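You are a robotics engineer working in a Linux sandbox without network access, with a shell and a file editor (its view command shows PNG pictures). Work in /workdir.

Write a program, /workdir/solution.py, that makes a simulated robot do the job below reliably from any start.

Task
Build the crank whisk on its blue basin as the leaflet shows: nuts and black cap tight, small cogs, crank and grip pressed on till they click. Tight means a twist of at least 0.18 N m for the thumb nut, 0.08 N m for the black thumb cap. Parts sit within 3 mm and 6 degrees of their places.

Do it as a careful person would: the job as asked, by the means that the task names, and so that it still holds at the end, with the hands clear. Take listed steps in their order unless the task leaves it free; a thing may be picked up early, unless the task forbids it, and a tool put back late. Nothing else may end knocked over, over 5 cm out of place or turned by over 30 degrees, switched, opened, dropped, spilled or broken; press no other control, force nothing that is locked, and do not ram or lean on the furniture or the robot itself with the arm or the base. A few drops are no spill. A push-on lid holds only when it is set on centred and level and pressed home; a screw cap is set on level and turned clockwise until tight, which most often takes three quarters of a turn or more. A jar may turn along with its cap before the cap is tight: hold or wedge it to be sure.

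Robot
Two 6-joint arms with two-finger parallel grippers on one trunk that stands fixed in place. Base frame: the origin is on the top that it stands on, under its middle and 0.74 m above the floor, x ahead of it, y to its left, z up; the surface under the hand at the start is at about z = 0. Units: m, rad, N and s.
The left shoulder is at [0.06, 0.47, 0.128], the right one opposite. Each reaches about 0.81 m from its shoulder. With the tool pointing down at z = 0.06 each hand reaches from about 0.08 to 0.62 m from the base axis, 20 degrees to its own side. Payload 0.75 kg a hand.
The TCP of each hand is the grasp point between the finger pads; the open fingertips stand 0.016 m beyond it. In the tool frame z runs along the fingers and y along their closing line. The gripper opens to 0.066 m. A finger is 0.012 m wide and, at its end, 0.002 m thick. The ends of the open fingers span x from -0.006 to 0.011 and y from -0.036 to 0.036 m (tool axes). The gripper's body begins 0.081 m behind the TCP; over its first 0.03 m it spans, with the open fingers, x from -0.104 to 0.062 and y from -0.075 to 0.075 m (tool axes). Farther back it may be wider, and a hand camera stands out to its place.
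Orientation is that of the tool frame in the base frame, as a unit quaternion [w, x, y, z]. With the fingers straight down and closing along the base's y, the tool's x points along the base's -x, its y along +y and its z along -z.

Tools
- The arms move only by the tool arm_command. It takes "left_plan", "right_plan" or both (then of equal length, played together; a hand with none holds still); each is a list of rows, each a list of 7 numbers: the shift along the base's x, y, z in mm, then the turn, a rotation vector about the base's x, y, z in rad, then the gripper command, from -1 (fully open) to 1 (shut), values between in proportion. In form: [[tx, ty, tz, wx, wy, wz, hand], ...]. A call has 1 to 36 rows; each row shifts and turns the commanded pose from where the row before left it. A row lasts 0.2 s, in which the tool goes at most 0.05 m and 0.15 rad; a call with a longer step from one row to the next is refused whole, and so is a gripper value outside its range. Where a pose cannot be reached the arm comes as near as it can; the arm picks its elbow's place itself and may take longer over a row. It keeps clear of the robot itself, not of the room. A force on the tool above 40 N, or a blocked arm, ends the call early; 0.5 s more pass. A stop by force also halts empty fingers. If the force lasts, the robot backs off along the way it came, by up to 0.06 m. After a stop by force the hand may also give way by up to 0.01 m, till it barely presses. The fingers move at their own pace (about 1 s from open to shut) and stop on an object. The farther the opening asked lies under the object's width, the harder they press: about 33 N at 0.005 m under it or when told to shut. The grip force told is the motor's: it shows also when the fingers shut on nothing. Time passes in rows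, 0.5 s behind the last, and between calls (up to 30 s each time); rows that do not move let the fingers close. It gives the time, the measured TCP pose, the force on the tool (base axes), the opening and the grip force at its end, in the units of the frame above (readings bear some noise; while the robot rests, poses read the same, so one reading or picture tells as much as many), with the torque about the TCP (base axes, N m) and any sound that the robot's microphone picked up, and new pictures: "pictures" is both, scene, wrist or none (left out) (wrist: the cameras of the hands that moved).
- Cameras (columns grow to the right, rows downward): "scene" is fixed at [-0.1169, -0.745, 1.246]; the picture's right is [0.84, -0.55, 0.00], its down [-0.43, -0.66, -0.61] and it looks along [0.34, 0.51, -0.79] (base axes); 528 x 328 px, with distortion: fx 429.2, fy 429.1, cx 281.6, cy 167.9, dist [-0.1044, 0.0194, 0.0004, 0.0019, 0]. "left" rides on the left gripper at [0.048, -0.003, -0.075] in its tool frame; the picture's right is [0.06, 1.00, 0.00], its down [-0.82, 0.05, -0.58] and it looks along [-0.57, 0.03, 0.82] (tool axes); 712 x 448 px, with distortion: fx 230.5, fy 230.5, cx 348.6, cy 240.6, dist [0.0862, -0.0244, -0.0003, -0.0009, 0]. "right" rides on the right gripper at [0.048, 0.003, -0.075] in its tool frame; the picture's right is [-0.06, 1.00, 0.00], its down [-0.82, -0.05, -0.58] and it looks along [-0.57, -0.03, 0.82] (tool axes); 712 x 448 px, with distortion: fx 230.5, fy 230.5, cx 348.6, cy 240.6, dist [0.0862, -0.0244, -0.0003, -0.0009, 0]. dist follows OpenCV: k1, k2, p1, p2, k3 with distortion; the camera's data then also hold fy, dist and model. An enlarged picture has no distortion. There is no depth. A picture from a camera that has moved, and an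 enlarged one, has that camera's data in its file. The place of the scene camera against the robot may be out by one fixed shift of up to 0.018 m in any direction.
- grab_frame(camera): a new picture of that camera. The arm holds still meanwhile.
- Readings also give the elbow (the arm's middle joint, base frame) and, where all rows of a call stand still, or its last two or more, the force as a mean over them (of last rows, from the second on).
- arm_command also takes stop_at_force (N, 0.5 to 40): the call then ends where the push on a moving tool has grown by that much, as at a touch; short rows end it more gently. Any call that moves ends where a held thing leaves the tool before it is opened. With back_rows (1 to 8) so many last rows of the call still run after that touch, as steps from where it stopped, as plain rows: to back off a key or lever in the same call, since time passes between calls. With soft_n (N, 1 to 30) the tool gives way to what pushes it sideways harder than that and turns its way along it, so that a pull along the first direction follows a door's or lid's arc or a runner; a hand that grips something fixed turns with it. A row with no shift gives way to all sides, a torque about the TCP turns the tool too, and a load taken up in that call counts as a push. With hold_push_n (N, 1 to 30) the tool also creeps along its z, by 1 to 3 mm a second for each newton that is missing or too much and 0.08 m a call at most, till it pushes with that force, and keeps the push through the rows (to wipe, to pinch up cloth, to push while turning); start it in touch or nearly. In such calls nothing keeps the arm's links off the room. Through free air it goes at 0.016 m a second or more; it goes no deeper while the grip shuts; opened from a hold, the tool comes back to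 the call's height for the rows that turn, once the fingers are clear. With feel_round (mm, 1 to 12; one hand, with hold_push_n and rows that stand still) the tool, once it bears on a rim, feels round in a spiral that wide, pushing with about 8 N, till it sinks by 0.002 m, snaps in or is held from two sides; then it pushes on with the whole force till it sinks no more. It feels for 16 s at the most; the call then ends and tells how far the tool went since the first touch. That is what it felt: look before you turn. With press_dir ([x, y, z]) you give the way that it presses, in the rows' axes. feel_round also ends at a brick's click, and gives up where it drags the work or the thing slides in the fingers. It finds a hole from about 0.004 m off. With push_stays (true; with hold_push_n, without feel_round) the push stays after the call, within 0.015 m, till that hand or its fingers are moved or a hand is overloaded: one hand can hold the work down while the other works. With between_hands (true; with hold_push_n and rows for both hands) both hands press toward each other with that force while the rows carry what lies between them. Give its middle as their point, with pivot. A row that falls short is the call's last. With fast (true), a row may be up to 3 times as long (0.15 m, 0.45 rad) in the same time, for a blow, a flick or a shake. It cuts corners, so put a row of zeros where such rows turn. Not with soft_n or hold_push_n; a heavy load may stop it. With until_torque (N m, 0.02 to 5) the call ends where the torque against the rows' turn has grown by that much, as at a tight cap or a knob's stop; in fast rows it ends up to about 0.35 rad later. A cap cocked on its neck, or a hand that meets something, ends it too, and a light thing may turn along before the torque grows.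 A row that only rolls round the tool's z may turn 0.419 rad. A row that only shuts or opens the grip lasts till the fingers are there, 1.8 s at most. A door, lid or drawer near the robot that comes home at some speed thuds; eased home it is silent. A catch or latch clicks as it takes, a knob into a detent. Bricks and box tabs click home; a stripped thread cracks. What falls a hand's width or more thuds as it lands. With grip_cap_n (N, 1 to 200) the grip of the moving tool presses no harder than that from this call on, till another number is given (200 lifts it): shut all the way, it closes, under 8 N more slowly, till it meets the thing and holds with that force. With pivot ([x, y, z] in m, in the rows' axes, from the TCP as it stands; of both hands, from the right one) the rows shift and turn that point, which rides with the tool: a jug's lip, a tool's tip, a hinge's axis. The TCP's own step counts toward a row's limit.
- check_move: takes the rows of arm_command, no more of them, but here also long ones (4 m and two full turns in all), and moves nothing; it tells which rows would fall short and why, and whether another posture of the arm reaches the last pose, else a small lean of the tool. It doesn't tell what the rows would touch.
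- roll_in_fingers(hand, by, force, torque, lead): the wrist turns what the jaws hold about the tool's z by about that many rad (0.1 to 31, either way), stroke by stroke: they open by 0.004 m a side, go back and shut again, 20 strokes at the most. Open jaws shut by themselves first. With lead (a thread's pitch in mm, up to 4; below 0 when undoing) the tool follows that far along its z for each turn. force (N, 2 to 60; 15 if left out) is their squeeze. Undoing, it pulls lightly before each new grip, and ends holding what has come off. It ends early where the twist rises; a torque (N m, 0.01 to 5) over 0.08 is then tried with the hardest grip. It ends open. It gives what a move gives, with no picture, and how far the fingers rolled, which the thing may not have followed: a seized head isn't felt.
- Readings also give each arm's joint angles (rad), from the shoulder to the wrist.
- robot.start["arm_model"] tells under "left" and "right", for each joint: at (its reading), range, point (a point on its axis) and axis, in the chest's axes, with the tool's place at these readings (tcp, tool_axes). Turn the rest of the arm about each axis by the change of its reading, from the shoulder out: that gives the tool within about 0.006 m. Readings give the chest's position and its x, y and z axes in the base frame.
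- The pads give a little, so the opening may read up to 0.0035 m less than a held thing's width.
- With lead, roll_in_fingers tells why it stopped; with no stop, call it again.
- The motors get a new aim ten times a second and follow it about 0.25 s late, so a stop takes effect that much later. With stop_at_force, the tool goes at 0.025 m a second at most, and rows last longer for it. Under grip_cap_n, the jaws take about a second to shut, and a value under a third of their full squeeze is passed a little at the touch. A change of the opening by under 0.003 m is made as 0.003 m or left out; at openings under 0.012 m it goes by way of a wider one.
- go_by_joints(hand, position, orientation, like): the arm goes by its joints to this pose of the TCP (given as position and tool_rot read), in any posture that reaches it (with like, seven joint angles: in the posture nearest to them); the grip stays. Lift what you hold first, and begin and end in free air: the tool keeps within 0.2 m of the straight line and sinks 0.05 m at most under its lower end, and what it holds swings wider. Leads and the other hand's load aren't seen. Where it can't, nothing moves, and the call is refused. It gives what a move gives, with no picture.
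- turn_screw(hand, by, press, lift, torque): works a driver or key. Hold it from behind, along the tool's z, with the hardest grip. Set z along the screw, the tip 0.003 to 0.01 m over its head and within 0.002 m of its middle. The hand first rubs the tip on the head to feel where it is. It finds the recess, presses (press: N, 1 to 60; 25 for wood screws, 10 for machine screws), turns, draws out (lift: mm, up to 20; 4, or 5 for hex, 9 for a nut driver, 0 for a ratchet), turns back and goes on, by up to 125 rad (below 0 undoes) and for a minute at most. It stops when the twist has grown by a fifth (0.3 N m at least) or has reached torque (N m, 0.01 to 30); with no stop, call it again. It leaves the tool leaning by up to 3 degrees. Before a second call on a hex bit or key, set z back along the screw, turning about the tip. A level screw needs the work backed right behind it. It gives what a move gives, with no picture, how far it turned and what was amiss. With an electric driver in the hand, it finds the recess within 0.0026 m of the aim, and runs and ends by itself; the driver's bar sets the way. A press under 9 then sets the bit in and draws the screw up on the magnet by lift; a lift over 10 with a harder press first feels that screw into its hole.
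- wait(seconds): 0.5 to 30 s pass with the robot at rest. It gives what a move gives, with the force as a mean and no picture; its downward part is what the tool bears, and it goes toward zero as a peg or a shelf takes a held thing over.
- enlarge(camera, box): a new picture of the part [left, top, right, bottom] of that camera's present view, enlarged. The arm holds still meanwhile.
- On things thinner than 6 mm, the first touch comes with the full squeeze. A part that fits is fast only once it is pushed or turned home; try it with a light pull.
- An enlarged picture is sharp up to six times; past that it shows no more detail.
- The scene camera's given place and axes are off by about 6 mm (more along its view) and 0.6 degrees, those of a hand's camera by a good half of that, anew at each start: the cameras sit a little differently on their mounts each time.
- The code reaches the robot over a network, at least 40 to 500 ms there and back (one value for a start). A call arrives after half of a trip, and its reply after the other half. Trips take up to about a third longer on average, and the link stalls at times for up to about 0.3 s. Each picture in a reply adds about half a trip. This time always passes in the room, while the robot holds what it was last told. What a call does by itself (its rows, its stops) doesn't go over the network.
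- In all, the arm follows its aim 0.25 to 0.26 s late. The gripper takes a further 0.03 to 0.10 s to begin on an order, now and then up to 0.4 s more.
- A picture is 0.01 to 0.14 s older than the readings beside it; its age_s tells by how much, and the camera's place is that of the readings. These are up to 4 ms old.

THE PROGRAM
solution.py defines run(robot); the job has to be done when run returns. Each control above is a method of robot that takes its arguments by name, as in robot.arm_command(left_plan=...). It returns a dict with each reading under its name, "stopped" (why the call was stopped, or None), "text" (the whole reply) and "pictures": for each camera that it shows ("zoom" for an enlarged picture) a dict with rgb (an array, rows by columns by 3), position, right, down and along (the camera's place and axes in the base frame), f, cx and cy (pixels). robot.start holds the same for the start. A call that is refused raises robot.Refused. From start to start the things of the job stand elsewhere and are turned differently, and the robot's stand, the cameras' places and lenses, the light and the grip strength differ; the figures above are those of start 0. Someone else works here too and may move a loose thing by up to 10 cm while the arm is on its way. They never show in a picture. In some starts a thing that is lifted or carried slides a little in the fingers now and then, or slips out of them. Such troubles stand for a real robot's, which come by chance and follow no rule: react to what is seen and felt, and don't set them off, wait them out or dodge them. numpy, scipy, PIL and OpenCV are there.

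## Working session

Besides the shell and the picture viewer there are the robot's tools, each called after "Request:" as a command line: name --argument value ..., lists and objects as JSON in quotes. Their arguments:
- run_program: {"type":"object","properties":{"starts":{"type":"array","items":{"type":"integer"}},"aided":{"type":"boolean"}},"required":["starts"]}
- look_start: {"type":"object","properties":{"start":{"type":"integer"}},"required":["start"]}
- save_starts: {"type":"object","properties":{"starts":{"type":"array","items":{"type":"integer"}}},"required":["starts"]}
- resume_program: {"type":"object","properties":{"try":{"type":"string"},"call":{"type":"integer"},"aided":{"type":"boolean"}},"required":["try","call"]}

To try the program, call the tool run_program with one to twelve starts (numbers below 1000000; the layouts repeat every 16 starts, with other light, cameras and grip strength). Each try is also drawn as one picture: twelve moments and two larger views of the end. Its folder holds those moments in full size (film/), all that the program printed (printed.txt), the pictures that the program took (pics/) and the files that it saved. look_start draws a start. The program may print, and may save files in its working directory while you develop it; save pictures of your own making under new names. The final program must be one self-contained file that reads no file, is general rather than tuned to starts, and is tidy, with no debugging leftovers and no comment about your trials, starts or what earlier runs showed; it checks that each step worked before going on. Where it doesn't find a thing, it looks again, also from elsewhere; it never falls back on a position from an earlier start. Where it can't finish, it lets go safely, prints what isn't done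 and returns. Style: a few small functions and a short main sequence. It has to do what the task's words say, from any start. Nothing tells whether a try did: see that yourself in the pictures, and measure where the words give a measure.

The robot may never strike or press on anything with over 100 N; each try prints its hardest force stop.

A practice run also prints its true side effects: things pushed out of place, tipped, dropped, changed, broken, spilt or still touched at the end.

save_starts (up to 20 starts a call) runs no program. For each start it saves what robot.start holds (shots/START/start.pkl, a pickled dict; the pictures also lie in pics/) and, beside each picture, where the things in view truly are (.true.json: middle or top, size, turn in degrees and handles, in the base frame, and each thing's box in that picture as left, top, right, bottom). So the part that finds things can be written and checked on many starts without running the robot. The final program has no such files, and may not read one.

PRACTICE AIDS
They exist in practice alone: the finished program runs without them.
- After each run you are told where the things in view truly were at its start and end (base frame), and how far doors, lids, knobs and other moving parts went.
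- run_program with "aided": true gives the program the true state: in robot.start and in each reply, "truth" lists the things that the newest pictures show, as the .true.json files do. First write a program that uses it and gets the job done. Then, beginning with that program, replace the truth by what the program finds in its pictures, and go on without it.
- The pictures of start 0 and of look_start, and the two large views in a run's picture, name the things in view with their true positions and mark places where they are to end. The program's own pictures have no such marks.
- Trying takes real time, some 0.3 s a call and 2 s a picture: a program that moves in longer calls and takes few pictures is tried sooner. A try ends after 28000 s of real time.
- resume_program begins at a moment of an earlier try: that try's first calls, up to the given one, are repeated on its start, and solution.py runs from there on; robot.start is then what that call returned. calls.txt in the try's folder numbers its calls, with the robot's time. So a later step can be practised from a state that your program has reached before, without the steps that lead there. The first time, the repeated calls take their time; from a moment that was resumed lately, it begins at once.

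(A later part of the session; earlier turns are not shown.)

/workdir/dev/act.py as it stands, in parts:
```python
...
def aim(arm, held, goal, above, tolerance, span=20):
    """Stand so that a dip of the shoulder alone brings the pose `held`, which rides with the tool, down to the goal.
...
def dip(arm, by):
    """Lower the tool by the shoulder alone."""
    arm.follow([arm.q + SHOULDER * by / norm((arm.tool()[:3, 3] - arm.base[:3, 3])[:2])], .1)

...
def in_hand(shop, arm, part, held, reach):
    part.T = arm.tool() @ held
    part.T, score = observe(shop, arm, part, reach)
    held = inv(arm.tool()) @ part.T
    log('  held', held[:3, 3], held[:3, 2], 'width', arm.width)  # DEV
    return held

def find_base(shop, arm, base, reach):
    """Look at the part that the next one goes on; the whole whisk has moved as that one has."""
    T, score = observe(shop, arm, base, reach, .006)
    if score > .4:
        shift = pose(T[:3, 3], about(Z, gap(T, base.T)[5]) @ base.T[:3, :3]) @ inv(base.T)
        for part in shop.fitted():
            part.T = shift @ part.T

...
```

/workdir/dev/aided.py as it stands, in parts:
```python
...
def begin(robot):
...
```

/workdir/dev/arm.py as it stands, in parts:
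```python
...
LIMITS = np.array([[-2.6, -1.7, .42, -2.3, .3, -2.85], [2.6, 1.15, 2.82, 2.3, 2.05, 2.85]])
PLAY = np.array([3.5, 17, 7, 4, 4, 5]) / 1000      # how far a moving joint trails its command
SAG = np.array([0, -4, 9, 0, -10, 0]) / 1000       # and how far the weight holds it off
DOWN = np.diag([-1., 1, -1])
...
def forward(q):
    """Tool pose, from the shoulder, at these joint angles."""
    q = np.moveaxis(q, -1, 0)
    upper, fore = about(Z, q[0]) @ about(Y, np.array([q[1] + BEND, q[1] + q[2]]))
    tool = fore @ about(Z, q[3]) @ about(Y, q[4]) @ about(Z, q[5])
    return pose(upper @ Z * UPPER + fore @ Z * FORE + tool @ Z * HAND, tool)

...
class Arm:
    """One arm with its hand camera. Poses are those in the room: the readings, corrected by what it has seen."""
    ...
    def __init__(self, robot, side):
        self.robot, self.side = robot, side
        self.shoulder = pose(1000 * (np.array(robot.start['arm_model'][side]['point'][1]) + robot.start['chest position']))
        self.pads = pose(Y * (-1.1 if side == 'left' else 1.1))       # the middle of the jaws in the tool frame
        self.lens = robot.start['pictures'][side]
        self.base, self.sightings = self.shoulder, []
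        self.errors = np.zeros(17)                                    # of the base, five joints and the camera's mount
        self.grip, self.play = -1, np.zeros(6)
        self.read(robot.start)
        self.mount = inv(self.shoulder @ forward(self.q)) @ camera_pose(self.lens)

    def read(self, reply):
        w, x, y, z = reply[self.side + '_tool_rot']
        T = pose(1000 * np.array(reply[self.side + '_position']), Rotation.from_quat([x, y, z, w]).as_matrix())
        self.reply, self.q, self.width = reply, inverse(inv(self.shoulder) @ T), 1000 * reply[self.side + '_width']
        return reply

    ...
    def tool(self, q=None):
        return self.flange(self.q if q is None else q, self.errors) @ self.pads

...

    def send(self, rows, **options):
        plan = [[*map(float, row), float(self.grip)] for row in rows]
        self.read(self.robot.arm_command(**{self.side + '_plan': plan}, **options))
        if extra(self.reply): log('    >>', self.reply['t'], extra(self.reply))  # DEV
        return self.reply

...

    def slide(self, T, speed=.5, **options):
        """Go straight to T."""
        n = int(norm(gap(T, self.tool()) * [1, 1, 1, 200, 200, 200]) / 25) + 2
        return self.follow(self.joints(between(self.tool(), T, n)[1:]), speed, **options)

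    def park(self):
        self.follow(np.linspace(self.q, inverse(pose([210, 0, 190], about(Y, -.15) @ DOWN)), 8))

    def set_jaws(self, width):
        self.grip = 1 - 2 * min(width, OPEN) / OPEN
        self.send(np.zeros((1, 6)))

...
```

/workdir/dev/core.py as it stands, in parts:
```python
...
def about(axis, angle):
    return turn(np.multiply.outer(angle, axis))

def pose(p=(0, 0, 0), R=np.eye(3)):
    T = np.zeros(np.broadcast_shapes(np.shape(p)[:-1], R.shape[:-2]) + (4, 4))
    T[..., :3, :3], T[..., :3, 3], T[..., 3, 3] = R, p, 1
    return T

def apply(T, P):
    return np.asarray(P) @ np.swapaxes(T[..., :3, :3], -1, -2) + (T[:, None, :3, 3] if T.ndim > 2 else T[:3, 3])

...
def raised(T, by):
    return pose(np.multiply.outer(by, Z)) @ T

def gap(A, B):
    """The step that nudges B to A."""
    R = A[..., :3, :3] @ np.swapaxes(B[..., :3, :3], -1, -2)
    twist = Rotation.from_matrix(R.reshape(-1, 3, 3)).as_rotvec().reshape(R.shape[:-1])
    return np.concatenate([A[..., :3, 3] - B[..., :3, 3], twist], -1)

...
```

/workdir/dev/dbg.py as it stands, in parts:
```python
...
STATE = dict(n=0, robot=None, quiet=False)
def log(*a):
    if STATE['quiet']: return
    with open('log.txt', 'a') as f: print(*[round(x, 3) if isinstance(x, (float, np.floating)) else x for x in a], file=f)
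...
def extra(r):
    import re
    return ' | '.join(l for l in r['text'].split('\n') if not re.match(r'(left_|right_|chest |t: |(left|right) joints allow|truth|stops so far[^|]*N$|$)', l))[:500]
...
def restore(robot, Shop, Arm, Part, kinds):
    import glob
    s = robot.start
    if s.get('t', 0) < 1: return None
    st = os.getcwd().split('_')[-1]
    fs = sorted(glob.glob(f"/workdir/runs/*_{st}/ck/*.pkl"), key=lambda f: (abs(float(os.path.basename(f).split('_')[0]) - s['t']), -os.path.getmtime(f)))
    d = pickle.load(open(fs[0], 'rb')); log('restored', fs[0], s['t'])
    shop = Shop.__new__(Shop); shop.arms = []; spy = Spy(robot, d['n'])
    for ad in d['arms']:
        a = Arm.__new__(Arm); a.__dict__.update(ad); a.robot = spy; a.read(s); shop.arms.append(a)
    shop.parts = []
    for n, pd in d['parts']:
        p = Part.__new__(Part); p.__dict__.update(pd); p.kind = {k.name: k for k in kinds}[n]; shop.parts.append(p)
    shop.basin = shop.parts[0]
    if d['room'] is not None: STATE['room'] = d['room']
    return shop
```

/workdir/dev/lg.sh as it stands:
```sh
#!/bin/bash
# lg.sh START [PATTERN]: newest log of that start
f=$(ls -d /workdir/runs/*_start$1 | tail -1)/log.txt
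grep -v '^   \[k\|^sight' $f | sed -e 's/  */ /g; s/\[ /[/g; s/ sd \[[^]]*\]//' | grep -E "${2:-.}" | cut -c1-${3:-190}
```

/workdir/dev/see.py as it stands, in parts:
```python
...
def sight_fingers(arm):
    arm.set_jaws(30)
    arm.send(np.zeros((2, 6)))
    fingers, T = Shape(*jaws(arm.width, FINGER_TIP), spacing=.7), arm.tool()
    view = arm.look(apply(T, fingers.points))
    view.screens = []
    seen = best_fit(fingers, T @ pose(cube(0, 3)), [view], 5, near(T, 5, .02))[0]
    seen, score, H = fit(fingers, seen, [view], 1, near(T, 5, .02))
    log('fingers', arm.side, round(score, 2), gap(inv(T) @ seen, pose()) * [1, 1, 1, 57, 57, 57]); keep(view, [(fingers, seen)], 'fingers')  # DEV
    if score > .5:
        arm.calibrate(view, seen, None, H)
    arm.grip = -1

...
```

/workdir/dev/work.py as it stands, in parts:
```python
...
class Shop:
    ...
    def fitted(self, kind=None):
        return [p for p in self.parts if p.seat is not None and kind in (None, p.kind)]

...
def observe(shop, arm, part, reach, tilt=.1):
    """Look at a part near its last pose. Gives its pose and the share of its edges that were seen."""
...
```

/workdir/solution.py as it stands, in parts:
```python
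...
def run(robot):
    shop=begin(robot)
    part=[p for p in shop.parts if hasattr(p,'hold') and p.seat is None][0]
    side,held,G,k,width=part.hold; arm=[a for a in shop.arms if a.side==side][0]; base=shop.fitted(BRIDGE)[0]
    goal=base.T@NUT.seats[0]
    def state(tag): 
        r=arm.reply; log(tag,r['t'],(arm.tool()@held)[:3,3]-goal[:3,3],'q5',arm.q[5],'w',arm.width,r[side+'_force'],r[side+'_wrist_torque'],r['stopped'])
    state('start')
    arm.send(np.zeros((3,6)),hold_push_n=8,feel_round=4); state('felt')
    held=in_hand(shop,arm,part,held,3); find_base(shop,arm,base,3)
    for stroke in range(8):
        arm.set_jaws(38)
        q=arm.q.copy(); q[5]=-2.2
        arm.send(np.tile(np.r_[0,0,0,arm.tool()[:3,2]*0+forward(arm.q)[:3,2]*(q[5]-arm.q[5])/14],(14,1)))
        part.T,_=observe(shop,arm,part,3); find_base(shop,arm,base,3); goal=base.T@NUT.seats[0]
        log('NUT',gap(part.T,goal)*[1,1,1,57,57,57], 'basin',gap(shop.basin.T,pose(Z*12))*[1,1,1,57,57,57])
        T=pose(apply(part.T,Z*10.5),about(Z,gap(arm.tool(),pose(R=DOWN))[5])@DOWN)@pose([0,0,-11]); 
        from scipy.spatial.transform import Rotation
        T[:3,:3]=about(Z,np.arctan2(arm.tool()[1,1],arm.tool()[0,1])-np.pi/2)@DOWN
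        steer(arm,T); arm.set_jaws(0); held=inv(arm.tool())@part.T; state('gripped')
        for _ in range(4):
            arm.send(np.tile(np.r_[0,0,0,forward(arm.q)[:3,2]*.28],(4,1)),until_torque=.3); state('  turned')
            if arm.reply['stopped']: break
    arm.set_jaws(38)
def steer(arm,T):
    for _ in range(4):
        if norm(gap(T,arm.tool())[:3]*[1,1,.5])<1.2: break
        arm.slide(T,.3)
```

```bash
cd /workdir; dev/lg.sh 0 'start|felt|NUT|gripped|turned|>>|restored' 260
```

```text
restored /workdir/runs/015_start0/ck/256.3_0.343.pkl 256.3
start 256.3 [0.13 2.04 14.59] q5 0.406 w 26.8 [-1.0, 4.0, 15.3] [0.11, 0.22, -0.01] None
 >> 263.7 the left tool went since the first touch: [0.0006, -0.0014, -0.0071] | stopped in row 3 (left hand): it sank and bears again, or is held from two sides; the commanded pose is now the measured one
felt 263.7 [0.72 0.41 7.7 ] q5 0.395 w 26.8 [-2.6, 4.9, -3.6] [-0.2, -0.28, -0.02] stopped in row 3 (left hand): it sank and bears again, or is held from two sides; the commanded pose is now the measured one
NUT [0.47 2.58 6.74 6.67 -5.04 -63.56] basin [2.38 0.44 -1.31 0. 0. 0.39]
gripped 272.5 [0.47 2.58 6.74] q5 -2.181 w 27.8 [-0.8, -0.2, 6.2] [0.11, 0.18, 0.01] None
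 turned 274.3 [-0.31 0.1 6.66] q5 -1.066 w 25.2 [-4.8, 6.2, -1.1] [-0.23, -0.23, 0.09] None
 turned 275.7 [-7.22 -2.21 6.28] q5 0.051 w 25.2 [1.7, -4.8, 4.1] [0.12, 0.27, 0.04] None
 turned 277.1 [-12.85 0.02 5.45] q5 1.173 w 25.2 [1.7, -9.6, 12.4] [0.01, 0.18, 0.11] None
 turned 278.5 [-6.51 7.06 4.55] q5 2.308 w 25.2 [-5.5, 5.8, 2.2] [-0.15, -0.09, 0.1] None
NUT [0.15 5.98 5.96 0.06 0.64 -59.85] basin [2.38 0.44 -1.31 0. 0. 0.39]
gripped 288.4 [0.15 5.98 5.96] q5 -2.205 w 25.0 [11.7, -15.5, 1.8] [0.34, 0.29, 0.04] None
 turned 289.8 [-5.79 4.77 7.46] q5 -1.077 w 25.0 [-13.4, 14.1, -8.7] [0.05, -0.34, 0.07] None
 turned 291.4 [-7.12 4.16 9.57] q5 0.06 w 25.2 [-12.7, 13.1, -15.1] [0.02, -0.64, 0.05] None
 turned 292.9 [-8.71 4.4 11.96] q5 1.194 w 25.4 [-9.0, 8.6, -9.9] [-0.18, -0.5, 0.08] None
 turned 294.3 [-9.55 8.38 10.51] q5 2.312 w 25.0 [-15.4, 16.9, -14.0] [0.15, -0.23, 0.07] None
NUT [2.86 5.42 4.1 0.77 -1.6 -62.46] basin [2.38 0.44 -1.31 0. 0. 0.39]
gripped 303.5 [2.86 5.42 4.1 ] q5 -2.242 w 25.2 [-3.7, 1.2, -5.8] [0.24, 0.33, 0.01] None
 turned 304.9 [0.21 8.19 10.3 ] q5 -1.102 w 25.2 [-13.2, 11.4, -16.9] [0.12, -0.18, 0.05] None
 turned 306.3 [4.73 12.67 15.22] q5 0.042 w 25.6 [-14.6, 15.6, -13.9] [0.09, -0.5, 0.07] None
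 turned 307.7 [6.15 13.46 16.13] q5 1.173 w 25.2 [-14.5, 15.1, -12.2] [-0.15, -0.43, 0.07] None
 turned 309.1 [5.08 10.45 13.3 ] q5 2.292 w 25.2 [-16.3, 15.5, -16.1] [0.19, -0.35, 0.1] None
NUT [0.66 7.09 3.01 -0.38 -0.83 -55.62] basin [2.38 0.44 -1.31 0. 0. 0.39]
gripped 319.1 [0.66 7.09 3.01] q5 -2.262 w 18.0 [5.8, -12.8, 0.5] [0.33, 0.14, -0.01] None
 >> 320.8 stopped in row 3 (left hand): the held thing left the tool; the commanded pose is now the measured one
 turned 320.8 [-3.65 -0.09 3.82] q5 -1.498 w 0.0 [-2.3, 3.2, -3.9] [-0.26, -0.28, 0.0] stopped in row 3 (left hand): the held thing left the tool; the commanded pose is now the measured one
NUT [2.98 6.66 3.52 3.41 -4.85 -44.94] basin [2.38 0.44 -1.31 0. 0. 0.39]
gripped 330.7 [2.98 6.66 3.52] q5 -2.196 w 0.0 [-0.8, -5.9, -6.9] [-0.3, -0.26, -0.02] None
 turned 332.1 [-2.22 -1.63 5.13] q5 -1.069 w 0.0 [-7.6, 2.0, -7.2] [-0.18, -0.3, 0.03] None
 turned 333.6 [-7.93 -2.9 13.03] q5 0.078 w 0.0 [-12.5, 10.1, -6.4] [-0.23, -0.27, 0.06] None
 turned 335.0 [-20.28 0.75 16.26] q5 1.202 w 0.0 [-15.3, 12.2, -5.8] [-0.24, -0.15, 0.08] None
 turned 336.5 [-11.01 13.62 16.83] q5 2.35 w 0.0 [-13.0, 12.6, -4.8] [-0.21, -0.26, 0.06] None
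NUT [2.14 5.05 3.14 5.85 -2.91 -26.9 ] basin [2.38 0.44 -1.31 0. 0. 0.39]
gripped 348.4 [2.14 5.05 3.14] q5 -2.272 w 0.0 [-2.4, 1.6, -5.4] [-0.21, -0.05, 0.08] None
 turned 349.9 [0.86 6.18 8.84] q5 -1.135 w 0.0 [-8.9, 10.2, -6.8] [-0.17, -0.33, -0.01] None
 turned 351.2 [-0.51 5.6 14.09] q5 -0.005 w 0.0 [-11.5, 13.1, -5.1] [-0.34, -0.16, 0.05] None
 turned 352.6 [1.12 8.37 14.93] q5 1.123 w 0.0 [-11.4, 13.6, -5.1] [-0.16, -0.2, 0.01] None
 turned 354.0 [1.39 7.9 15.29] q5 2.252 w 0.0 [-6.8, 7.5, -0.8] [-0.05, -0.01, 0.03] None
NUT [0.34 6.08 4.62 10.74 -1.05 -16.87] basin [2.38 0.44 -1.31 0. 0. 0.39]
gripped 364.5 [0.34 6.08 4.62] q5 -2.249 w 0.0 [-0.3, -1.8, -6.9] [-0.09, -0.04, -0.04] None
 turned 365.9 [0.62 7.52 13.7 ] q5 -1.116 w 0.0 [-6.3, 6.4, -8.1] [-0.16, -0.3, 0.04] None
 turned 367.4 [1.97 7.47 21.71] q5 0.021 w 0.0 [-11.3, 13.6, -5.9] [-0.21, -0.2, 0.02] None
 turned 368.9 [2.69 5.29 22.35] q5 1.15 w 0.0 [-11.9, 12.9, -5.1] [-0.15, -0.2, 0.02] None
 turned 370.3 [0.01 4.14 22.44] q5 2.267 w 0.0 [-10.7, 11.2, -2.8] [0.04, -0.04, 0.01] None
NUT [-0.98 7.56 5.42 12.07 -0.72 0.16] basin [2.38 0.44 -1.31 0. 0. 0.39]
gripped 381.2 [-0.98 7.56 5.42] q5 -2.241 w 0.0 [8.1, -11.3, 0.4] [-0.32, -0.11, 0.02] None
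 turned 382.6 [-7.1 5.56 7.93] q5 -1.119 w 0.0 [-7.7, 8.1, -6.5] [-0.19, -0.29, 0.02] None
 turned 384.0 [-13.21 6.36 14.42] q5 0.016 w 0.0 [-12.9, 13.6, -5.1] [-0.19, -0.27, 0.0] None
 turned 385.4 [-14.83 10.49 15.61] q5 1.144 w 0.0 [-9.9, 10.7, -3.5] [-0.08, -0.07, 0.03] None
 turned 386.8 [-11.31 13.95 15.2 ] q5 2.269 w 0.0 [-9.8, 11.4, -4.7] [0.0, -0.18, 0.03] None
```

```bash
cd /workdir; python - <<'EOF'
s=open('solution.py').read()
a=s.index("    for stroke in range(8):"); b=s.index("def steer")
s=s[:a]+"""    for stroke in range(6):
        r=arm.read(arm.robot.roll_in_fingers(hand=side,by=3.2,force=15.,torque=.28,lead=1.)); state('rolled'); log(extra(r))
        part.T,_=observe(shop,arm,part,3); find_base(shop,arm,base,3); goal=base.T@NUT.seats[0]
        log('NUT',gap(part.T,goal)*[1,1,1,57,57,57], 'basin',gap(shop.basin.T,pose(Z*12))*[1,1,1,57,57,57], [(t['centre'],t['yaw']) for t in STATE['truth'] if 'nut' in t['name'] and t['centre'][2]>.1])
        held=inv(arm.tool())@part.T; log('held',held[:3,3])
"""+s[b:]
open('solution.py','w').write(s)
EOF
```

```text
(no output)
```

Request:
resume_program --try "015_start0" --call 261 --aided true

```text
start 0: the program ran to its end; ended at 498 s after 21 calls; force stops 0; side effects: cw nut0 is still touched; picture: runs/018_start0/film.png
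truly, at the start (base frame, m): eared whisking basin middle [0.345, 0.0, 0.072], turned -90.0 degrees; whisk bridge middle [0.335, 0.3, 0.061], turned -90.0 degrees; wire beater middle [0.504, 0.146, 0.068], turned 80.0 degrees; wire beater middle [0.473, 0.341, 0.068], turned 51.0 degrees; splash guard middle [0.457, -0.225, 0.027], turned -90.0 degrees; splash guard middle [0.198, -0.125, 0.027], turned -83.0 degrees; drive cog middle [0.384, -0.298, 0.038], turned -108.0 degrees; cog housing middle [0.459, -0.434, 0.026], turned 110.0 degrees; small cog middle [0.204, -0.021, 0.022], turned -89.0 degrees; thumb nut middle [0.267, 0.169, 0.02], turned -70.0 degrees; small cog middle [0.47, -0.334, 0.022], turned 143.0 degrees; thumb nut middle [0.215, 0.165, 0.02], turned -175.0 degrees; crank arm middle [0.223, -0.302, 0.027], turned 152.0 degrees; black thumb cap middle [0.236, 0.236, 0.021], turned -98.0 degrees; crank grip middle [0.309, -0.412, 0.025], turned 77.0 degrees; whisk board middle [0.345, 0.0, 0.016], turned -90.0 degrees
truly, at the end (base frame, m): eared whisking basin middle [0.345, 0.0, 0.072], turned -89.0 degrees; whisk bridge middle [0.345, 0.001, 0.144], turned -89.0 degrees; wire beater middle [0.345, 0.034, 0.08], turned 17.0 degrees; wire beater middle [0.346, -0.033, 0.08], turned 2.0 degrees; splash guard middle [0.457, -0.225, 0.027], turned -90.0 degrees; splash guard middle [0.198, -0.125, 0.027], turned -83.0 degrees; drive cog middle [0.384, -0.298, 0.038], turned -108.0 degrees; cog housing middle [0.459, -0.434, 0.026], turned 110.0 degrees; small cog middle [0.204, -0.021, 0.022], turned -89.0 degrees; thumb nut middle [0.344, 0.097, 0.131], turned -76.0 degrees; small cog middle [0.47, -0.334, 0.022], turned 143.0 degrees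; thumb nut middle [0.215, 0.165, 0.02], turned -175.0 degrees; crank arm middle [0.223, -0.302, 0.027], turned 152.0 degrees; black thumb cap middle [0.236, 0.236, 0.021], turned -98.0 degrees; crank grip middle [0.302, -0.41, 0.024], turned 155.0 degrees; whisk board middle [0.345, 0.0, 0.016], turned -90.0 degrees
```

```bash
cd /workdir; dev/lg.sh 0 'felt|NUT|rolled|^held|see' 260
```

```text
felt 262.4 [-0.17 2.17 9.71] q5 0.395 w 26.8 [-3.0, 5.5, -3.1] [-0.25, -0.33, -0.03] stopped in row 3 (left hand): it sank and bears again, or is held from two sides; the commanded pose is now the measured one
 see thumb nut 0.37 at [-2.29 100.78 127.35] moved [-1.08 0.74 0.64 -2.11 0.26 4.58] | err [-0.49 -0.02 -1.9 ] tilt 2.1/27 yaw -120.0
 see bridge 0.73 at [-0.58 0.62 107.38] moved [0.27 -0.21 0.15 0.08 0.19 -0.05] | err [-0.78 0.66 0.38] tilt 0.3/0 yaw -90.0
rolled 294.1 [3.61 -1.99 12.43] q5 2.672 w 26.0 [-0.3, -0.3, 0.1] [-0.04, 0.03, 0.04] the arm has no room for the strokes
fingers rolled: 2.758 | strokes: 5 | stopped: the arm has no room for the strokes
 see thumb nut 0.32 at [1.25 99.22 127.64] moved [3.54 -1.55 0.29 -3.15 -7.68 10.75] | err [-0.05 2.71 4.26] tilt 10.4/0 yaw 83.0
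 see bridge 0.79 at [1.07 2.41 107.75] moved [1.66 1.78 0.37 0.02 0.51 -0.14] | err [1.08 2.48 0.75] tilt 0.1/0 yaw -90.0
NUT [0.03 -0.21 10.12 1.57 -10.23 -53.36] basin [1.36 1.55 -0.7 -0. 0. 0.29] [([0.345, 0.097, 0.131], 86.0)]
held [0.5 0.48 22.15]
rolled 330.9 [-0.37 -2.19 11.7 ] q5 3.057 w 27.4 [-0.6, 2.3, -0.4] [-0.16, -0.02, 0.06] the arm has no room for the strokes
fingers rolled: 1.745 | strokes: 4 | stopped: the arm has no room for the strokes
 see thumb nut 0.81 at [1.61 99.26 123.12] moved [0.36 0.03 -4.52 3.09 9.93 1.59] | err [1.64 2.31 -0.13] tilt 0.4/0 yaw -2.0
 see bridge 0.74 at [1.77 2.37 107.66] moved [0.7 -0.03 -0.09 0.08 0.21 0.23] | err [1.59 2.41 0.66] tilt 0.3/0 yaw -90.0
NUT [0.09 -0.14 5.7 -0.08 0.42 -52.13] basin [2.06 1.51 -0.79 -0. -0. 0.52] [([0.345, 0.097, 0.131], -2.0)]
held [0.52 0.97 28.32]
rolled 365.2 [-0.97 -1.59 6.47] q5 3.058 w 27.2 [6.2, -5.1, 4.9] [0.17, 0.37, 0.03] the arm has no room for the strokes
fingers rolled: 0.052 | strokes: 3 | stopped: the arm has no room for the strokes
 see thumb nut 0.8 at [1.34 99.07 122.78] moved [-0.27 -0.19 -0.33 0.19 0.19 19.07] | err [1.38 2.11 -0.47] tilt 0.4/0 yaw -3.0
 see bridge 0.77 at [1.58 2.36 107.74] moved [-0.19 -0.01 0.08 0.03 0.11 0.01] | err [1.33 2.43 0.73] tilt 0.4/0 yaw -90.0
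NUT [0.03 -0.32 5.28 -0.06 0.65 -33.07] basin [1.87 1.5 -0.71 -0. -0. 0.53] [([0.345, 0.097, 0.131], -3.0)]
held [1.47 1.42 29.47]
rolled 402.7 [-0.42 -2.79 4.82] q5 3.059 w 26.8 [2.1, 0.5, -0.4] [-0.16, -0.02, 0.03] the arm has no room for the strokes
fingers rolled: 0.349 | strokes: 3 | stopped: the arm has no room for the strokes
 see thumb nut 0.79 at [0.75 99.58 122.74] moved [-0.6 0.5 -0.04 -0.06 0.09 7.43] | err [1.79 2.62 -0.51] tilt 0.5/0 yaw -16.0
 see bridge 0.71 at [1.85 3.08 107.67] moved [0.27 0.71 -0.06 0. 0.07 0.41] | err [1.57 2.16 0.67] tilt 0.4/0 yaw -89.0
NUT [-0.14 -0.52 5.3 -0.19 0.72 -26.05] basin [2.15 2.22 -0.78 -0. -0. 0.94] [([0.344, 0.097, 0.131], -16.0)]
held [0.72 1.64 28.9 ]
rolled 468.0 [-0.26 -4.92 -9.41] q5 3.054 w 66.0 [-0.7, 1.3, 2.4] [-0.12, 0.02, 0.04] None
fingers rolled: 0.454 | strokes: 3
 see thumb nut 0.8 at [1.12 99.42 122.96] moved [0.38 -0.16 0.22 -0.01 -0.06 -9.8 ] | err [2.17 2.46 -0.29] tilt 0.5/0 yaw -45.0
 see bridge 0.7 at [2.14 2.87 107.96] moved [0.29 -0.21 0.28 -0.06 0.08 -0.01] | err [1.87 2. 0.96] tilt 0.5/0 yaw -89.0
NUT [-0.06 -0.47 5.24 -0.12 0.68 -35.84] basin [2.44 2.01 -0.49 0. -0. 0.93] [([0.344, 0.097, 0.131], -45.0)]
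held [0.08 -0.1 14.02]
rolled 497.4 [-0.38 -1.82 4.78] q5 3.06 w 26.2 [4.7, -3.3, 2.7] [0.14, 0.24, 0.02] the arm has no room for the strokes
fingers rolled: 0.611 | strokes: 3 | stopped: the arm has no room for the strokes
 see thumb nut 0.78 at [0.64 99.57 122.66] moved [-0.48 0.16 -0.3 0.03 -0.02 6.64] | err [1.68 2.62 -0.59] tilt 0.4/0 yaw -79.0
 see bridge 0.69 at [2.02 3.03 108.17] moved [-0.12 0.16 0.22 0.02 0. 0.17] | err [1.7 2.1 1.17] tilt 0.5/0 yaw -89.0
NUT [-0.14 -0.47 4.72 -0.13 0.66 -29.36] basin [2.32 2.17 -0.27 0. -0. 1.1 ] [([0.344, 0.097, 0.131], -76.0)]
held [-0.65 1.15 13.95]
```

```bash
cd /workdir/dev; python - <<'EOF'
s=open('arm.py').read()
s=s.replace("""        self.read(robot.start)
        self.mount""","""        self.read(robot.start)
        self.order = self.q                                           # the joint angles that it was last told
        self.mount""")
a=s.index("    def send(self"); b=s.index("    def slide(")
s=s[:a]+'''    def send(self, orders, **options):
        """Give the arm these joint angles, one a row. Tells whether it went through them all."""
        T = forward(np.array([self.order, *orders]))
        plan = [[*map(float, row), float(self.grip)] for row in gap(T[1:], T[:-1])]
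        reply = self.read(self.robot.arm_command(**{self.side + '_plan': plan}, **options))
        if extra(reply): log('    >>', reply['t'], extra(reply))  # DEV
        self.order = self.q if reply['stopped'] or 'out of reach' in reply['text'] else orders[-1]
        return not reply['stopped']

    def stay(self, rows=1, **options):
        return self.send([self.order] * rows, **options)

    def follow(self, path, speed=1., **options):
        """Go through these joint angles, each joint led by its play. Tells whether it went unhindered."""
        orders, reached = [self.order], self.q
        for q in path:
            moves = abs(q - reached) > .002
            step, play = (q - reached) * moves, np.where(moves, np.sign(q - reached), self.play)
            orders += [*np.linspace(orders[-1], orders[-1] + step + PLAY * (play - self.play), int(abs(step).max() / .1) + 2)[1:]]
            reached, self.play = reached + step, play
        orders = np.array(orders)
        steps = gap(forward(orders[1:]), forward(orders[:-1]))
        rows = np.r_[0, np.cumsum(np.maximum(norm(steps[:, :3], axis=1) / 44, norm(steps[:, 3:], axis=1) / .135) + 1e-6)]
        marks = np.linspace(0, rows[-1], int(rows[-1] / speed) + 2)[1:]
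        orders = np.stack([np.interp(marks, rows, joint) for joint in orders.T], 1)
        return all(self.send(orders[k:k + 36], **options) for k in range(0, len(orders), 36))

'''+s[b:]
s=s.replace("        self.send(np.zeros((1, 6)))","        self.stay()")
open('arm.py','w').write(s)
s=open('see.py').read().replace("arm.send(np.zeros((2, 6)))","arm.stay(2)"); open('see.py','w').write(s)
EOF
cd ..; cat > solution.py <<'EOF'
import sys; sys.path.insert(0,'/workdir/dev')
from aided import *
def run(robot):
    np.set_printoptions(precision=0)
    a=Arm(robot,'left'); Arm(robot,'right').park()
    Q=np.array([-1.0,.1,1.5,0,1.4,0]); e5=np.eye(6)[5]
    def test(tag):
        out=[]; q0=a.q.copy()
        for r in (-2,2,0):
            q=a.q.copy(); q[5]=r; a.follow([q]); out.append((a.q-q0)[:5]*1000)
        log(tag,'lead',(a.order-a.q)*1000,'play',a.play,'drift',*out)
    a.follow(np.linspace(a.q,Q,8)); test('start')
    for k in range(3):
        a.park(); a.follow(np.linspace(a.q,Q+e5*(k-1),8)); a.follow([Q]); test('again')
    a.follow([Q+[0,.1,0,0,0,0]],stop_at_force=.5); log(a.reply['stopped']); test('stopped')
    a.follow([Q+[0,-.1,0,0,0,0]],stop_at_force=.5); log(a.reply['stopped']); test('stopped')
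    a.follow([a.q+e5*2],until_torque=.02); log(a.reply['stopped']); test('torque')
    q0=a.q; a.stay(3,hold_push_n=3); log(extra(a.reply),a.reply['stopped'],(a.q-q0)*1000); a.order=a.q; test('push')
    T=a.shoulder@forward(Q); x,y,z,w=Rotation.from_matrix(T[:3,:3]).as_quat()
    t=a.reply['t']; a.read(robot.go_by_joints(hand='left',position=(T[:3,3]/1000).tolist(),orientation=[w,x,y,z])); a.order=Q; log(extra(a.reply),a.reply['t']-t); test('joints')
    a.park(); a.follow(np.linspace(a.q,Q,8)); test('again')
    a.park(); a.follow(np.linspace(a.q,Q,8)); test('again')
EOF
```

```text
(no output)
```

Request:
run_program --starts '[0]' --aided true

```text
start 0: the program ran to its end; ended at 204 s after 53 calls; force stops 0; side effects: none; picture: runs/019_start0/film.png
truly, at the start (base frame, m): eared whisking basin middle [0.345, 0.0, 0.072], turned -90.0 degrees; whisk bridge middle [0.335, 0.3, 0.061], turned -90.0 degrees; wire beater middle [0.504, 0.146, 0.068], turned 80.0 degrees; wire beater middle [0.473, 0.341, 0.068], turned 51.0 degrees; splash guard middle [0.457, -0.225, 0.027], turned -90.0 degrees; splash guard middle [0.198, -0.125, 0.027], turned -83.0 degrees; drive cog middle [0.384, -0.298, 0.038], turned -108.0 degrees; cog housing middle [0.459, -0.434, 0.026], turned 110.0 degrees; small cog middle [0.204, -0.021, 0.022], turned -89.0 degrees; thumb nut middle [0.267, 0.169, 0.02], turned -70.0 degrees; small cog middle [0.47, -0.334, 0.022], turned 143.0 degrees; thumb nut middle [0.215, 0.165, 0.02], turned -175.0 degrees; crank arm middle [0.223, -0.302, 0.027], turned 152.0 degrees; black thumb cap middle [0.236, 0.236, 0.021], turned -98.0 degrees; crank grip middle [0.309, -0.412, 0.025], turned 77.0 degrees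; whisk board middle [0.345, 0.0, 0.016], turned -90.0 degrees
truly, at the end (base frame, m): eared whisking basin middle [0.345, 0.0, 0.072], turned -90.0 degrees; whisk bridge middle [0.335, 0.3, 0.061], turned -90.0 degrees; wire beater middle [0.504, 0.146, 0.068], turned 80.0 degrees; wire beater middle [0.473, 0.341, 0.068], turned 51.0 degrees; splash guard middle [0.457, -0.225, 0.027], turned -90.0 degrees; splash guard middle [0.198, -0.125, 0.027], turned -83.0 degrees; drive cog middle [0.384, -0.298, 0.038], turned -108.0 degrees; cog housing middle [0.459, -0.434, 0.026], turned 110.0 degrees; small cog middle [0.204, -0.021, 0.022], turned -89.0 degrees; thumb nut middle [0.267, 0.169, 0.02], turned -70.0 degrees; small cog middle [0.47, -0.334, 0.022], turned 143.0 degrees; thumb nut middle [0.215, 0.165, 0.02], turned -175.0 degrees; crank arm middle [0.223, -0.302, 0.027], turned 152.0 degrees; black thumb cap middle [0.236, 0.236, 0.021], turned -98.0 degrees; crank grip middle [0.309, -0.412, 0.025], turned 77.0 degrees; whisk board middle [0.345, 0.0, 0.016], turned -90.0 degrees
```

```bash
cd /workdir; dev/lg.sh 0 . 300
```

```text
start lead [-8. -10. 8. 16. -13. -22.] play [1. -1. 1. 0. -1. -1.] drift [-10. -14. 14. 32. -6.] [-0. -14. -12. 9. 35.] [4. -15. 3. -0. -1.]
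again lead [-10. -11. -1. 21. -5. -24.] play [1. 1. -1. -1. 1. -1.] drift [-8. 2. -3. 30. 0.] [-0. 21. -33. 11. 44.] [8. 20. -8. -7. 0.]
again lead [-9. -13. -0. 21. -7. -30.] play [-1. 1. -1. 1. -1. -1.] drift [-21. 3. 0. 45. -10.] [-10. 26. -31. 19. 34.] [-4. 25. -5. 1. -10.]
again lead [-11. -14. 7. 21. -12. -27.] play [1. -1. -1. -1. -1. -1.] drift [-19. -10. 14. 47. -6.] [-6. -7. -25. 20. 42.] [2. -8. -0. 1. 1.]
 >> 83.6 stopped in row 1 (left hand): the force on the tool changed by as much as was asked; the commanded pose now lies on the row's line, as far along as the tool got
stopped in row 1 (left hand): the force on the tool changed by as much as was asked; the commanded pose now lies on the row's line, as far along as the tool got
stopped lead [-2. -3. -2. 3. -4. -2.] play [1. 1. 1. 1. 1. -1.] drift [-9. 1. -13. 21. 36.] [7. 4. -19. -18. 42.] [2. 3. 2. -3. 4.]
 >> 98.8 stopped in row 1 (left hand): the force on the tool changed by as much as was asked; the commanded pose now lies on the row's line, as far along as the tool got
stopped in row 1 (left hand): the force on the tool changed by as much as was asked; the commanded pose now lies on the row's line, as far along as the tool got
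stopped lead [1. -7. -12. 1. 13. -2.] play [-1. -1. 1. 1. 1. -1.] drift [-13. 11. -21. 26. 38.] [11. 9. -13. -27. 32.] [-1. 7. 12. -1. -13.]
None
torque lead [2. -7. -9. -3. 8. -5.] play [-1. -1. 1. 1. 1. -1.] drift [-25. 1. -1. 47. 3.] [-2. 2. 4. 0. -5.] [-11. -0. 26. 27. -41.]
 None [1. -0. 8. -1. -11. -0.]
push lead [-0. -7. -3. -1. 2. -1.] play [-1. -1. 1. 1. 1. -1.] drift [-15. 2. -21. 29. 45.] [9. 10. -31. -28. 50.] [0. 7. 3. 1. -2.]
 0.9
joints lead [0. -9. -8. 1. -0. -7.] play [-1. -1. 1. 1. 1. -1.] drift [-2. 9. -12. 4. 10.] [-2. 9. -9. 0. 9.] [-3. 9. -9. 1. 10.]
again lead [-1. -9. -6. 0. 1. -9.] play [-1. 1. -1. 1. -1. -1.] drift [-3. 8. -8. 1. -3.] [-3. 10. -10. 0. -5.] [-1. 9. -9. -2. -8.]
again lead [1. -13. -8. -2. 1. -8.] play [-1. 1. -1. 1. -1. -1.] drift [-14. 4. -4. 1. 5.] [-15. 4. -6. 3. 5.] [-16. 4. -5. 3. 4.]
```

```bash
cd /workdir/dev; python - <<'EOF'
s=open('arm.py').read()
s=s.replace("""        self.order = self.q                                           # the joint angles that it was last told
""","""        self.order, self.sure = self.q + SAG, False                   # the joint angles that it was last told
""")
s=s.replace("SAG = np.array([0, -4, 9, 0, -10, 0]) / 1000 ","SAG = np.array([0, -18, 0, 0, -6, 0]) / 1000 ")
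s=s.replace("""        self.order = self.q if reply['stopped'] or 'out of reach' in reply['text'] else orders[-1]
        return not reply['stopped']
""","""        self.order = orders[-1]
        if reply['stopped'] or 'out of reach' in reply['text'] or 'hold_push_n' in options:
            self.order, self.sure, self.play = self.q + SAG, False, np.zeros(6)
        return not reply['stopped']

    def relax(self):
        \"\"\"Tell the arm to stand where it stands. That ends any push, and what it was last told is known again.\"\"\"
        self.order, self.sure, self.play = np.clip(self.q + SAG, *LIMITS + [[-.1], [.1]]), True, np.zeros(6)
        T = self.shoulder @ forward(self.order)
        self.read(self.robot.go_by_joints(hand=self.side, position=(T[:3, 3] / 1000).tolist(),
                                          orientation=np.roll(Rotation.from_matrix(T[:3, :3]).as_quat(), 1).tolist()))
        log('    relax', (self.order - self.q) * 1000, extra(self.reply))  # DEV
""")
s=s.replace("""        orders, reached = [self.order], self.q
""","""        if not self.sure:
            self.relax()
        orders, reached = [self.order], self.q
""").replace("abs(q - reached) > .002","abs(q - reached) > .0012")
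open('arm.py','w').write(s)
s=open('dbg.py').read().replace("a.read(s); shop.arms.append(a)","a.read(s); shop.arms.append(a)\n        if 'sure' not in ad: a.order, a.sure = a.q, False"); open('dbg.py','w').write(s)
EOF
cd ..; cat > solution.py <<'EOF'
import sys; sys.path.insert(0,'/workdir/dev')
from aided import *
def run(robot):
    shop=begin(robot)
    part=[p for p in shop.parts if hasattr(p,'hold') and p.seat is None][0]
    side,held,G,k,width=part.hold; arm=[a for a in shop.arms if a.side==side][0]; base=shop.fitted(BRIDGE)[0]
    goal=base.T@NUT.seats[0]
    def state(tag): 
        r=arm.reply; log(tag,r['t'],(arm.tool()@held)[:3,3]-goal[:3,3],'q5',arm.q[5],'lead',((arm.order-arm.q)*1000).round(),'w',arm.width,r[side+'_wrist_torque'],bool(r['stopped']))
    arm.slide(raised(arm.tool(),8)); held=in_hand(shop,arm,part,held,3); find_base(shop,arm,base,3); goal=base.T@NUT.seats[0]
    for _ in range(5):
        aim(arm,held,raised(goal,14),4,.8)
        dip(arm,10); state('dip')
        if (arm.tool()@held)[2,3]-goal[2,3]<11: break
    dip(arm,5); state('dip')
    held=in_hand(shop,arm,part,held,3)
    for stroke in range(9):
        arm.set_jaws(38); arm.relax()
        q=arm.q.copy(); q[5]=-2.5; arm.follow([q])
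        part.T,_=observe(shop,arm,part,3); find_base(shop,arm,base,3); goal=base.T@NUT.seats[0]
        log('NUT',gap(part.T,goal)[:5]*[1,1,1,57,57], 'basin',gap(shop.basin.T,pose(Z*12))[[0,1,5]]*[1,1,57],[(t['centre'][2],t['yaw']) for t in STATE['truth'] if 'nut' in t['name'] and t['centre'][2]>.1])
        T=pose(apply(part.T,Z*10.5),about(Z,np.arctan2(arm.tool()[1,1],arm.tool()[0,1])-np.pi/2)@DOWN)
        aim(arm,pose(Z*11),T,0,1,1); arm.set_jaws(0); held=inv(arm.tool())@part.T; state('gripped')
        q=arm.q.copy(); q[5]=2.6
        arm.follow([q],until_torque=.25); state('  turned')
    arm.set_jaws(38)
EOF
```

```text
(no output)
```

Request:
resume_program --try "015_start0" --call 261 --aided true

```text
start 0: the program ran to its end; ended at 485 s after 128 calls; force stops 0; side effects: none; picture: runs/020_start0/film.png
truly, at the start (base frame, m): eared whisking basin middle [0.345, 0.0, 0.072], turned -90.0 degrees; whisk bridge middle [0.335, 0.3, 0.061], turned -90.0 degrees; wire beater middle [0.504, 0.146, 0.068], turned 80.0 degrees; wire beater middle [0.473, 0.341, 0.068], turned 51.0 degrees; splash guard middle [0.457, -0.225, 0.027], turned -90.0 degrees; splash guard middle [0.198, -0.125, 0.027], turned -83.0 degrees; drive cog middle [0.384, -0.298, 0.038], turned -108.0 degrees; cog housing middle [0.459, -0.434, 0.026], turned 110.0 degrees; small cog middle [0.204, -0.021, 0.022], turned -89.0 degrees; thumb nut middle [0.267, 0.169, 0.02], turned -70.0 degrees; small cog middle [0.47, -0.334, 0.022], turned 143.0 degrees; thumb nut middle [0.215, 0.165, 0.02], turned -175.0 degrees; crank arm middle [0.223, -0.302, 0.027], turned 152.0 degrees; black thumb cap middle [0.236, 0.236, 0.021], turned -98.0 degrees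; crank grip middle [0.309, -0.412, 0.025], turned 77.0 degrees; whisk board middle [0.345, 0.0, 0.016], turned -90.0 degrees
truly, at the end (base frame, m): eared whisking basin middle [0.347, 0.007, 0.072], turned -91.0 degrees; whisk bridge middle [0.347, 0.007, 0.144], turned -90.0 degrees; wire beater middle [0.347, 0.04, 0.08], turned 16.0 degrees; wire beater middle [0.347, -0.027, 0.08], turned 1.0 degrees; splash guard middle [0.457, -0.225, 0.027], turned -90.0 degrees; splash guard middle [0.198, -0.125, 0.027], turned -83.0 degrees; drive cog middle [0.384, -0.298, 0.038], turned -108.0 degrees; cog housing middle [0.459, -0.434, 0.026], turned 110.0 degrees; small cog middle [0.204, -0.021, 0.022], turned -89.0 degrees; thumb nut middle [0.348, 0.104, 0.125], turned -31.0 degrees; small cog middle [0.47, -0.334, 0.022], turned 143.0 degrees; thumb nut middle [0.215, 0.165, 0.02], turned -175.0 degrees; crank arm middle [0.223, -0.302, 0.027], turned 152.0 degrees; black thumb cap middle [0.236, 0.236, 0.021], turned -98.0 degrees; crank grip middle [0.302, -0.41, 0.024], turned 155.0 degrees; whisk board middle [0.345, 0.0, 0.016], turned -90.0 degrees
```

```bash
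cd /workdir; dev/lg.sh 0 'dip|NUT|gripped|turned|>>|aim' 200
```

```text
 aim 8 [0 0 0] [0.19 0.72 0.01 -0.12] above 6.019
dip 270.6 [0.66 0.61 14.43] q5 -0.48 lead [-2. -1. -9. 1. 1. 1.] w 26.8 [0.03, 0.12, -0.03] False
 aim 4 [0 0 0] [-0.12 -0.3 -0. 0.04] above 1.82
dip 275.9 [0.08 -0.54 13.32] q5 -0.492 lead [-4. 7. -3. -1. 3. -5.] w 27.0 [0.08, 0.1, 0.0] False
 aim 5 [0 0 0] [-0.07 -0.52 0. -0.01] above 3.92
dip 281.9 [-0.15 -0.65 13.32] q5 -0.489 lead [-1. 2. -1. 0. 2. -3.] w 26.8 [0.23, 0.22, 0.05] False
 aim 4 [0 0 0] [0.1 -0.12 0.01 0.09] above 0.62
dip 287.5 [0.57 -0.66 8.23] q5 -0.496 lead [-3. -4. 1. -1. 1. -1.] w 27.0 [0.14, 0.01, 0.01] False
dip 288.5 [0.81 -0.76 6.73] q5 -0.495 lead [-4. 4. -0. -0. 3. -2.] w 26.8 [-0.28, -0.22, -0.06] False
NUT [0.36 -0.09 5.76 0.02 1.03] basin [2.19 0.63 0.44] [(0.131, -70.0)]
 aim 3 [0 0 0] [-0.48 -0.56 -0.01 0.02] above -1.029
gripped 299.0 [0.36 -0.09 5.76] q5 -2.486 lead [1. -41. -10. -2. -1. -2.] w 25.0 [-0.23, -0.28, -0.05] False
 turned 307.8 [-1.95 0.18 9.97] q5 2.594 lead [4. -35. -6. 2. -5. 4.] w 25.0 [-0.26, -0.04, 0.03] False
NUT [0.41 -0.04 5.7 -0.05 0.73] basin [2.41 1.35 0.58] [(0.131, 2.0)]
 aim 2 [0 0 0] [0.77 -0.36 0.01 -0. ] above 2.143
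gripped 321.6 [0.41 -0.04 5.7 ] q5 -2.505 lead [1. -18. -6. 4. 1. -1.] w 27.0 [-0.22, -0.21, 0.02] False
 turned 330.5 [-0.3 1.64 5.01] q5 2.599 lead [2. -20. -5. 1. -3. 10.] w 27.0 [-0.29, 0.03, 0.04] False
NUT [0.3 -0.01 4.95 -0.05 0.88] basin [3.45 3.2 0.07] [(0.13, 69.0)]
 aim 3 [0 0 0] [0.04 -0.02 0. 0.01] above 1.335
gripped 345.1 [0.3 -0.01 4.95] q5 -2.497 lead [1. -18. -3. 1. -7. 4.] w 25.0 [0.21, -0.05, 0.02] False
 turned 353.9 [-2.43 -0.12 4.05] q5 2.59 lead [2. -17. -8. 3. -2. 13.] w 25.0 [-0.37, 0.07, 0.06] False
NUT [0.39 0.01 4.06 -0.05 0.9 ] basin [3.53 3.08 0.03] [(0.129, 138.0)]
 aim 0 [0 0 0] [0.66 -0.02 0. 0. ] above -0.266
gripped 366.1 [0.39 0.01 4.06] q5 -2.502 lead [-1. -19. -3. -2. -0. -4.] w 26.8 [-0.23, -0.26, -0.03] False
 turned 374.9 [-3.37 0.46 3.27] q5 2.599 lead [1. -19. -6. -0. -1. 7.] w 26.8 [0.33, 0.15, 0.07] False
NUT [0.41 -0.05 3.3 0.01 0.78] basin [3.37 3.8 0.55] [(0.129, -154.0)]
 aim 2 [0 0 0] [0.16 -0.07 0. -0. ] above -2.009
gripped 388.6 [0.41 -0.05 3.3 ] q5 -2.505 lead [2. -17. -7. 5. -1. 1.] w 25.0 [0.25, 0.2, 0.01] False
 turned 397.4 [-1.03 -0.75 2.4 ] q5 2.598 lead [4. -18. -7. 3. 0. 13.] w 25.0 [-0.09, 0.33, 0.04] False
NUT [0.54 -0.02 2.43 -0.14 0.92] basin [3.75 3.84 0.07] [(0.128, -87.0)]
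 aim 2 [0 0 0] [-0.03 -0.13 -0. 0.01] above 1.763
gripped 411.5 [0.54 -0.02 2.43] q5 -2.508 lead [2. -17. -6. 4. -6. 2.] w 26.8 [0.2, 0.04, 0.0] False
 turned 420.3 [-1.7 0.55 1.55] q5 2.598 lead [4. -17. -9. 2. -4. 14.] w 26.8 [-0.28, 0.0, 0.05] False
NUT [0.54 0.09 1.65 -0.13 0.92] basin [3.83 4.39 0.04] [(0.127, -18.0)]
 aim 2 [0 0 0] [-0.55 0.8 0. -0.01] above 0.363
gripped 434.1 [0.54 0.09 1.65] q5 -2.503 lead [-4. -19. -5. 1. -2. -2.] w 25.0 [0.06, 0.07, -0.01] False
 turned 443.0 [-0.87 1.79 0.98] q5 2.599 lead [-2. -19. -6. 1. -3. 9.] w 25.0 [-0.12, 0.01, 0.09] False
NUT [0.59 -0.1 1.03 -0.22 0.91] basin [4.06 6.25 -0.24] [(0.126, 48.0)]
 aim 3 [0 0 0] [-0.5 0.26 0. 0.01] above -0.103
gripped 457.5 [0.59 -0.1 1.03] q5 -2.494 lead [0. -41. -7. -1. 1. -1.] w 26.8 [0.34, 0.4, 0.0] False
 turned 466.5 [-2.04 -0.15 1.54] q5 2.594 lead [2. -40. -8. 3. 1. 5.] w 26.8 [-0.22, -0.11, 0.06] False
NUT [0.65 0.2 -0.01 -0.18 0.95] basin [4.32 6.91 -0.23] [(0.125, 117.0)]
 aim 0 [0 0 0] [0.41 -0.12 0. -0. ] above 1.086
gripped 478.6 [0.65 0.2 -0.01] q5 -2.498 lead [0. -17. -5. -0. 3. -7.] w 25.0 [-0.19, -0.32, -0.02] False
 >> 483.5 stopped in row 20 (left hand): the torque grew by the amount asked; the commanded pose is now the measured one
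 turned 483.5 [-1.72 -4.19 -0.41] q5 0.068 lead [0. -18. 0. 0. -6. 0.] w 25.0 [0.25, 0.34, -0.3] True
```

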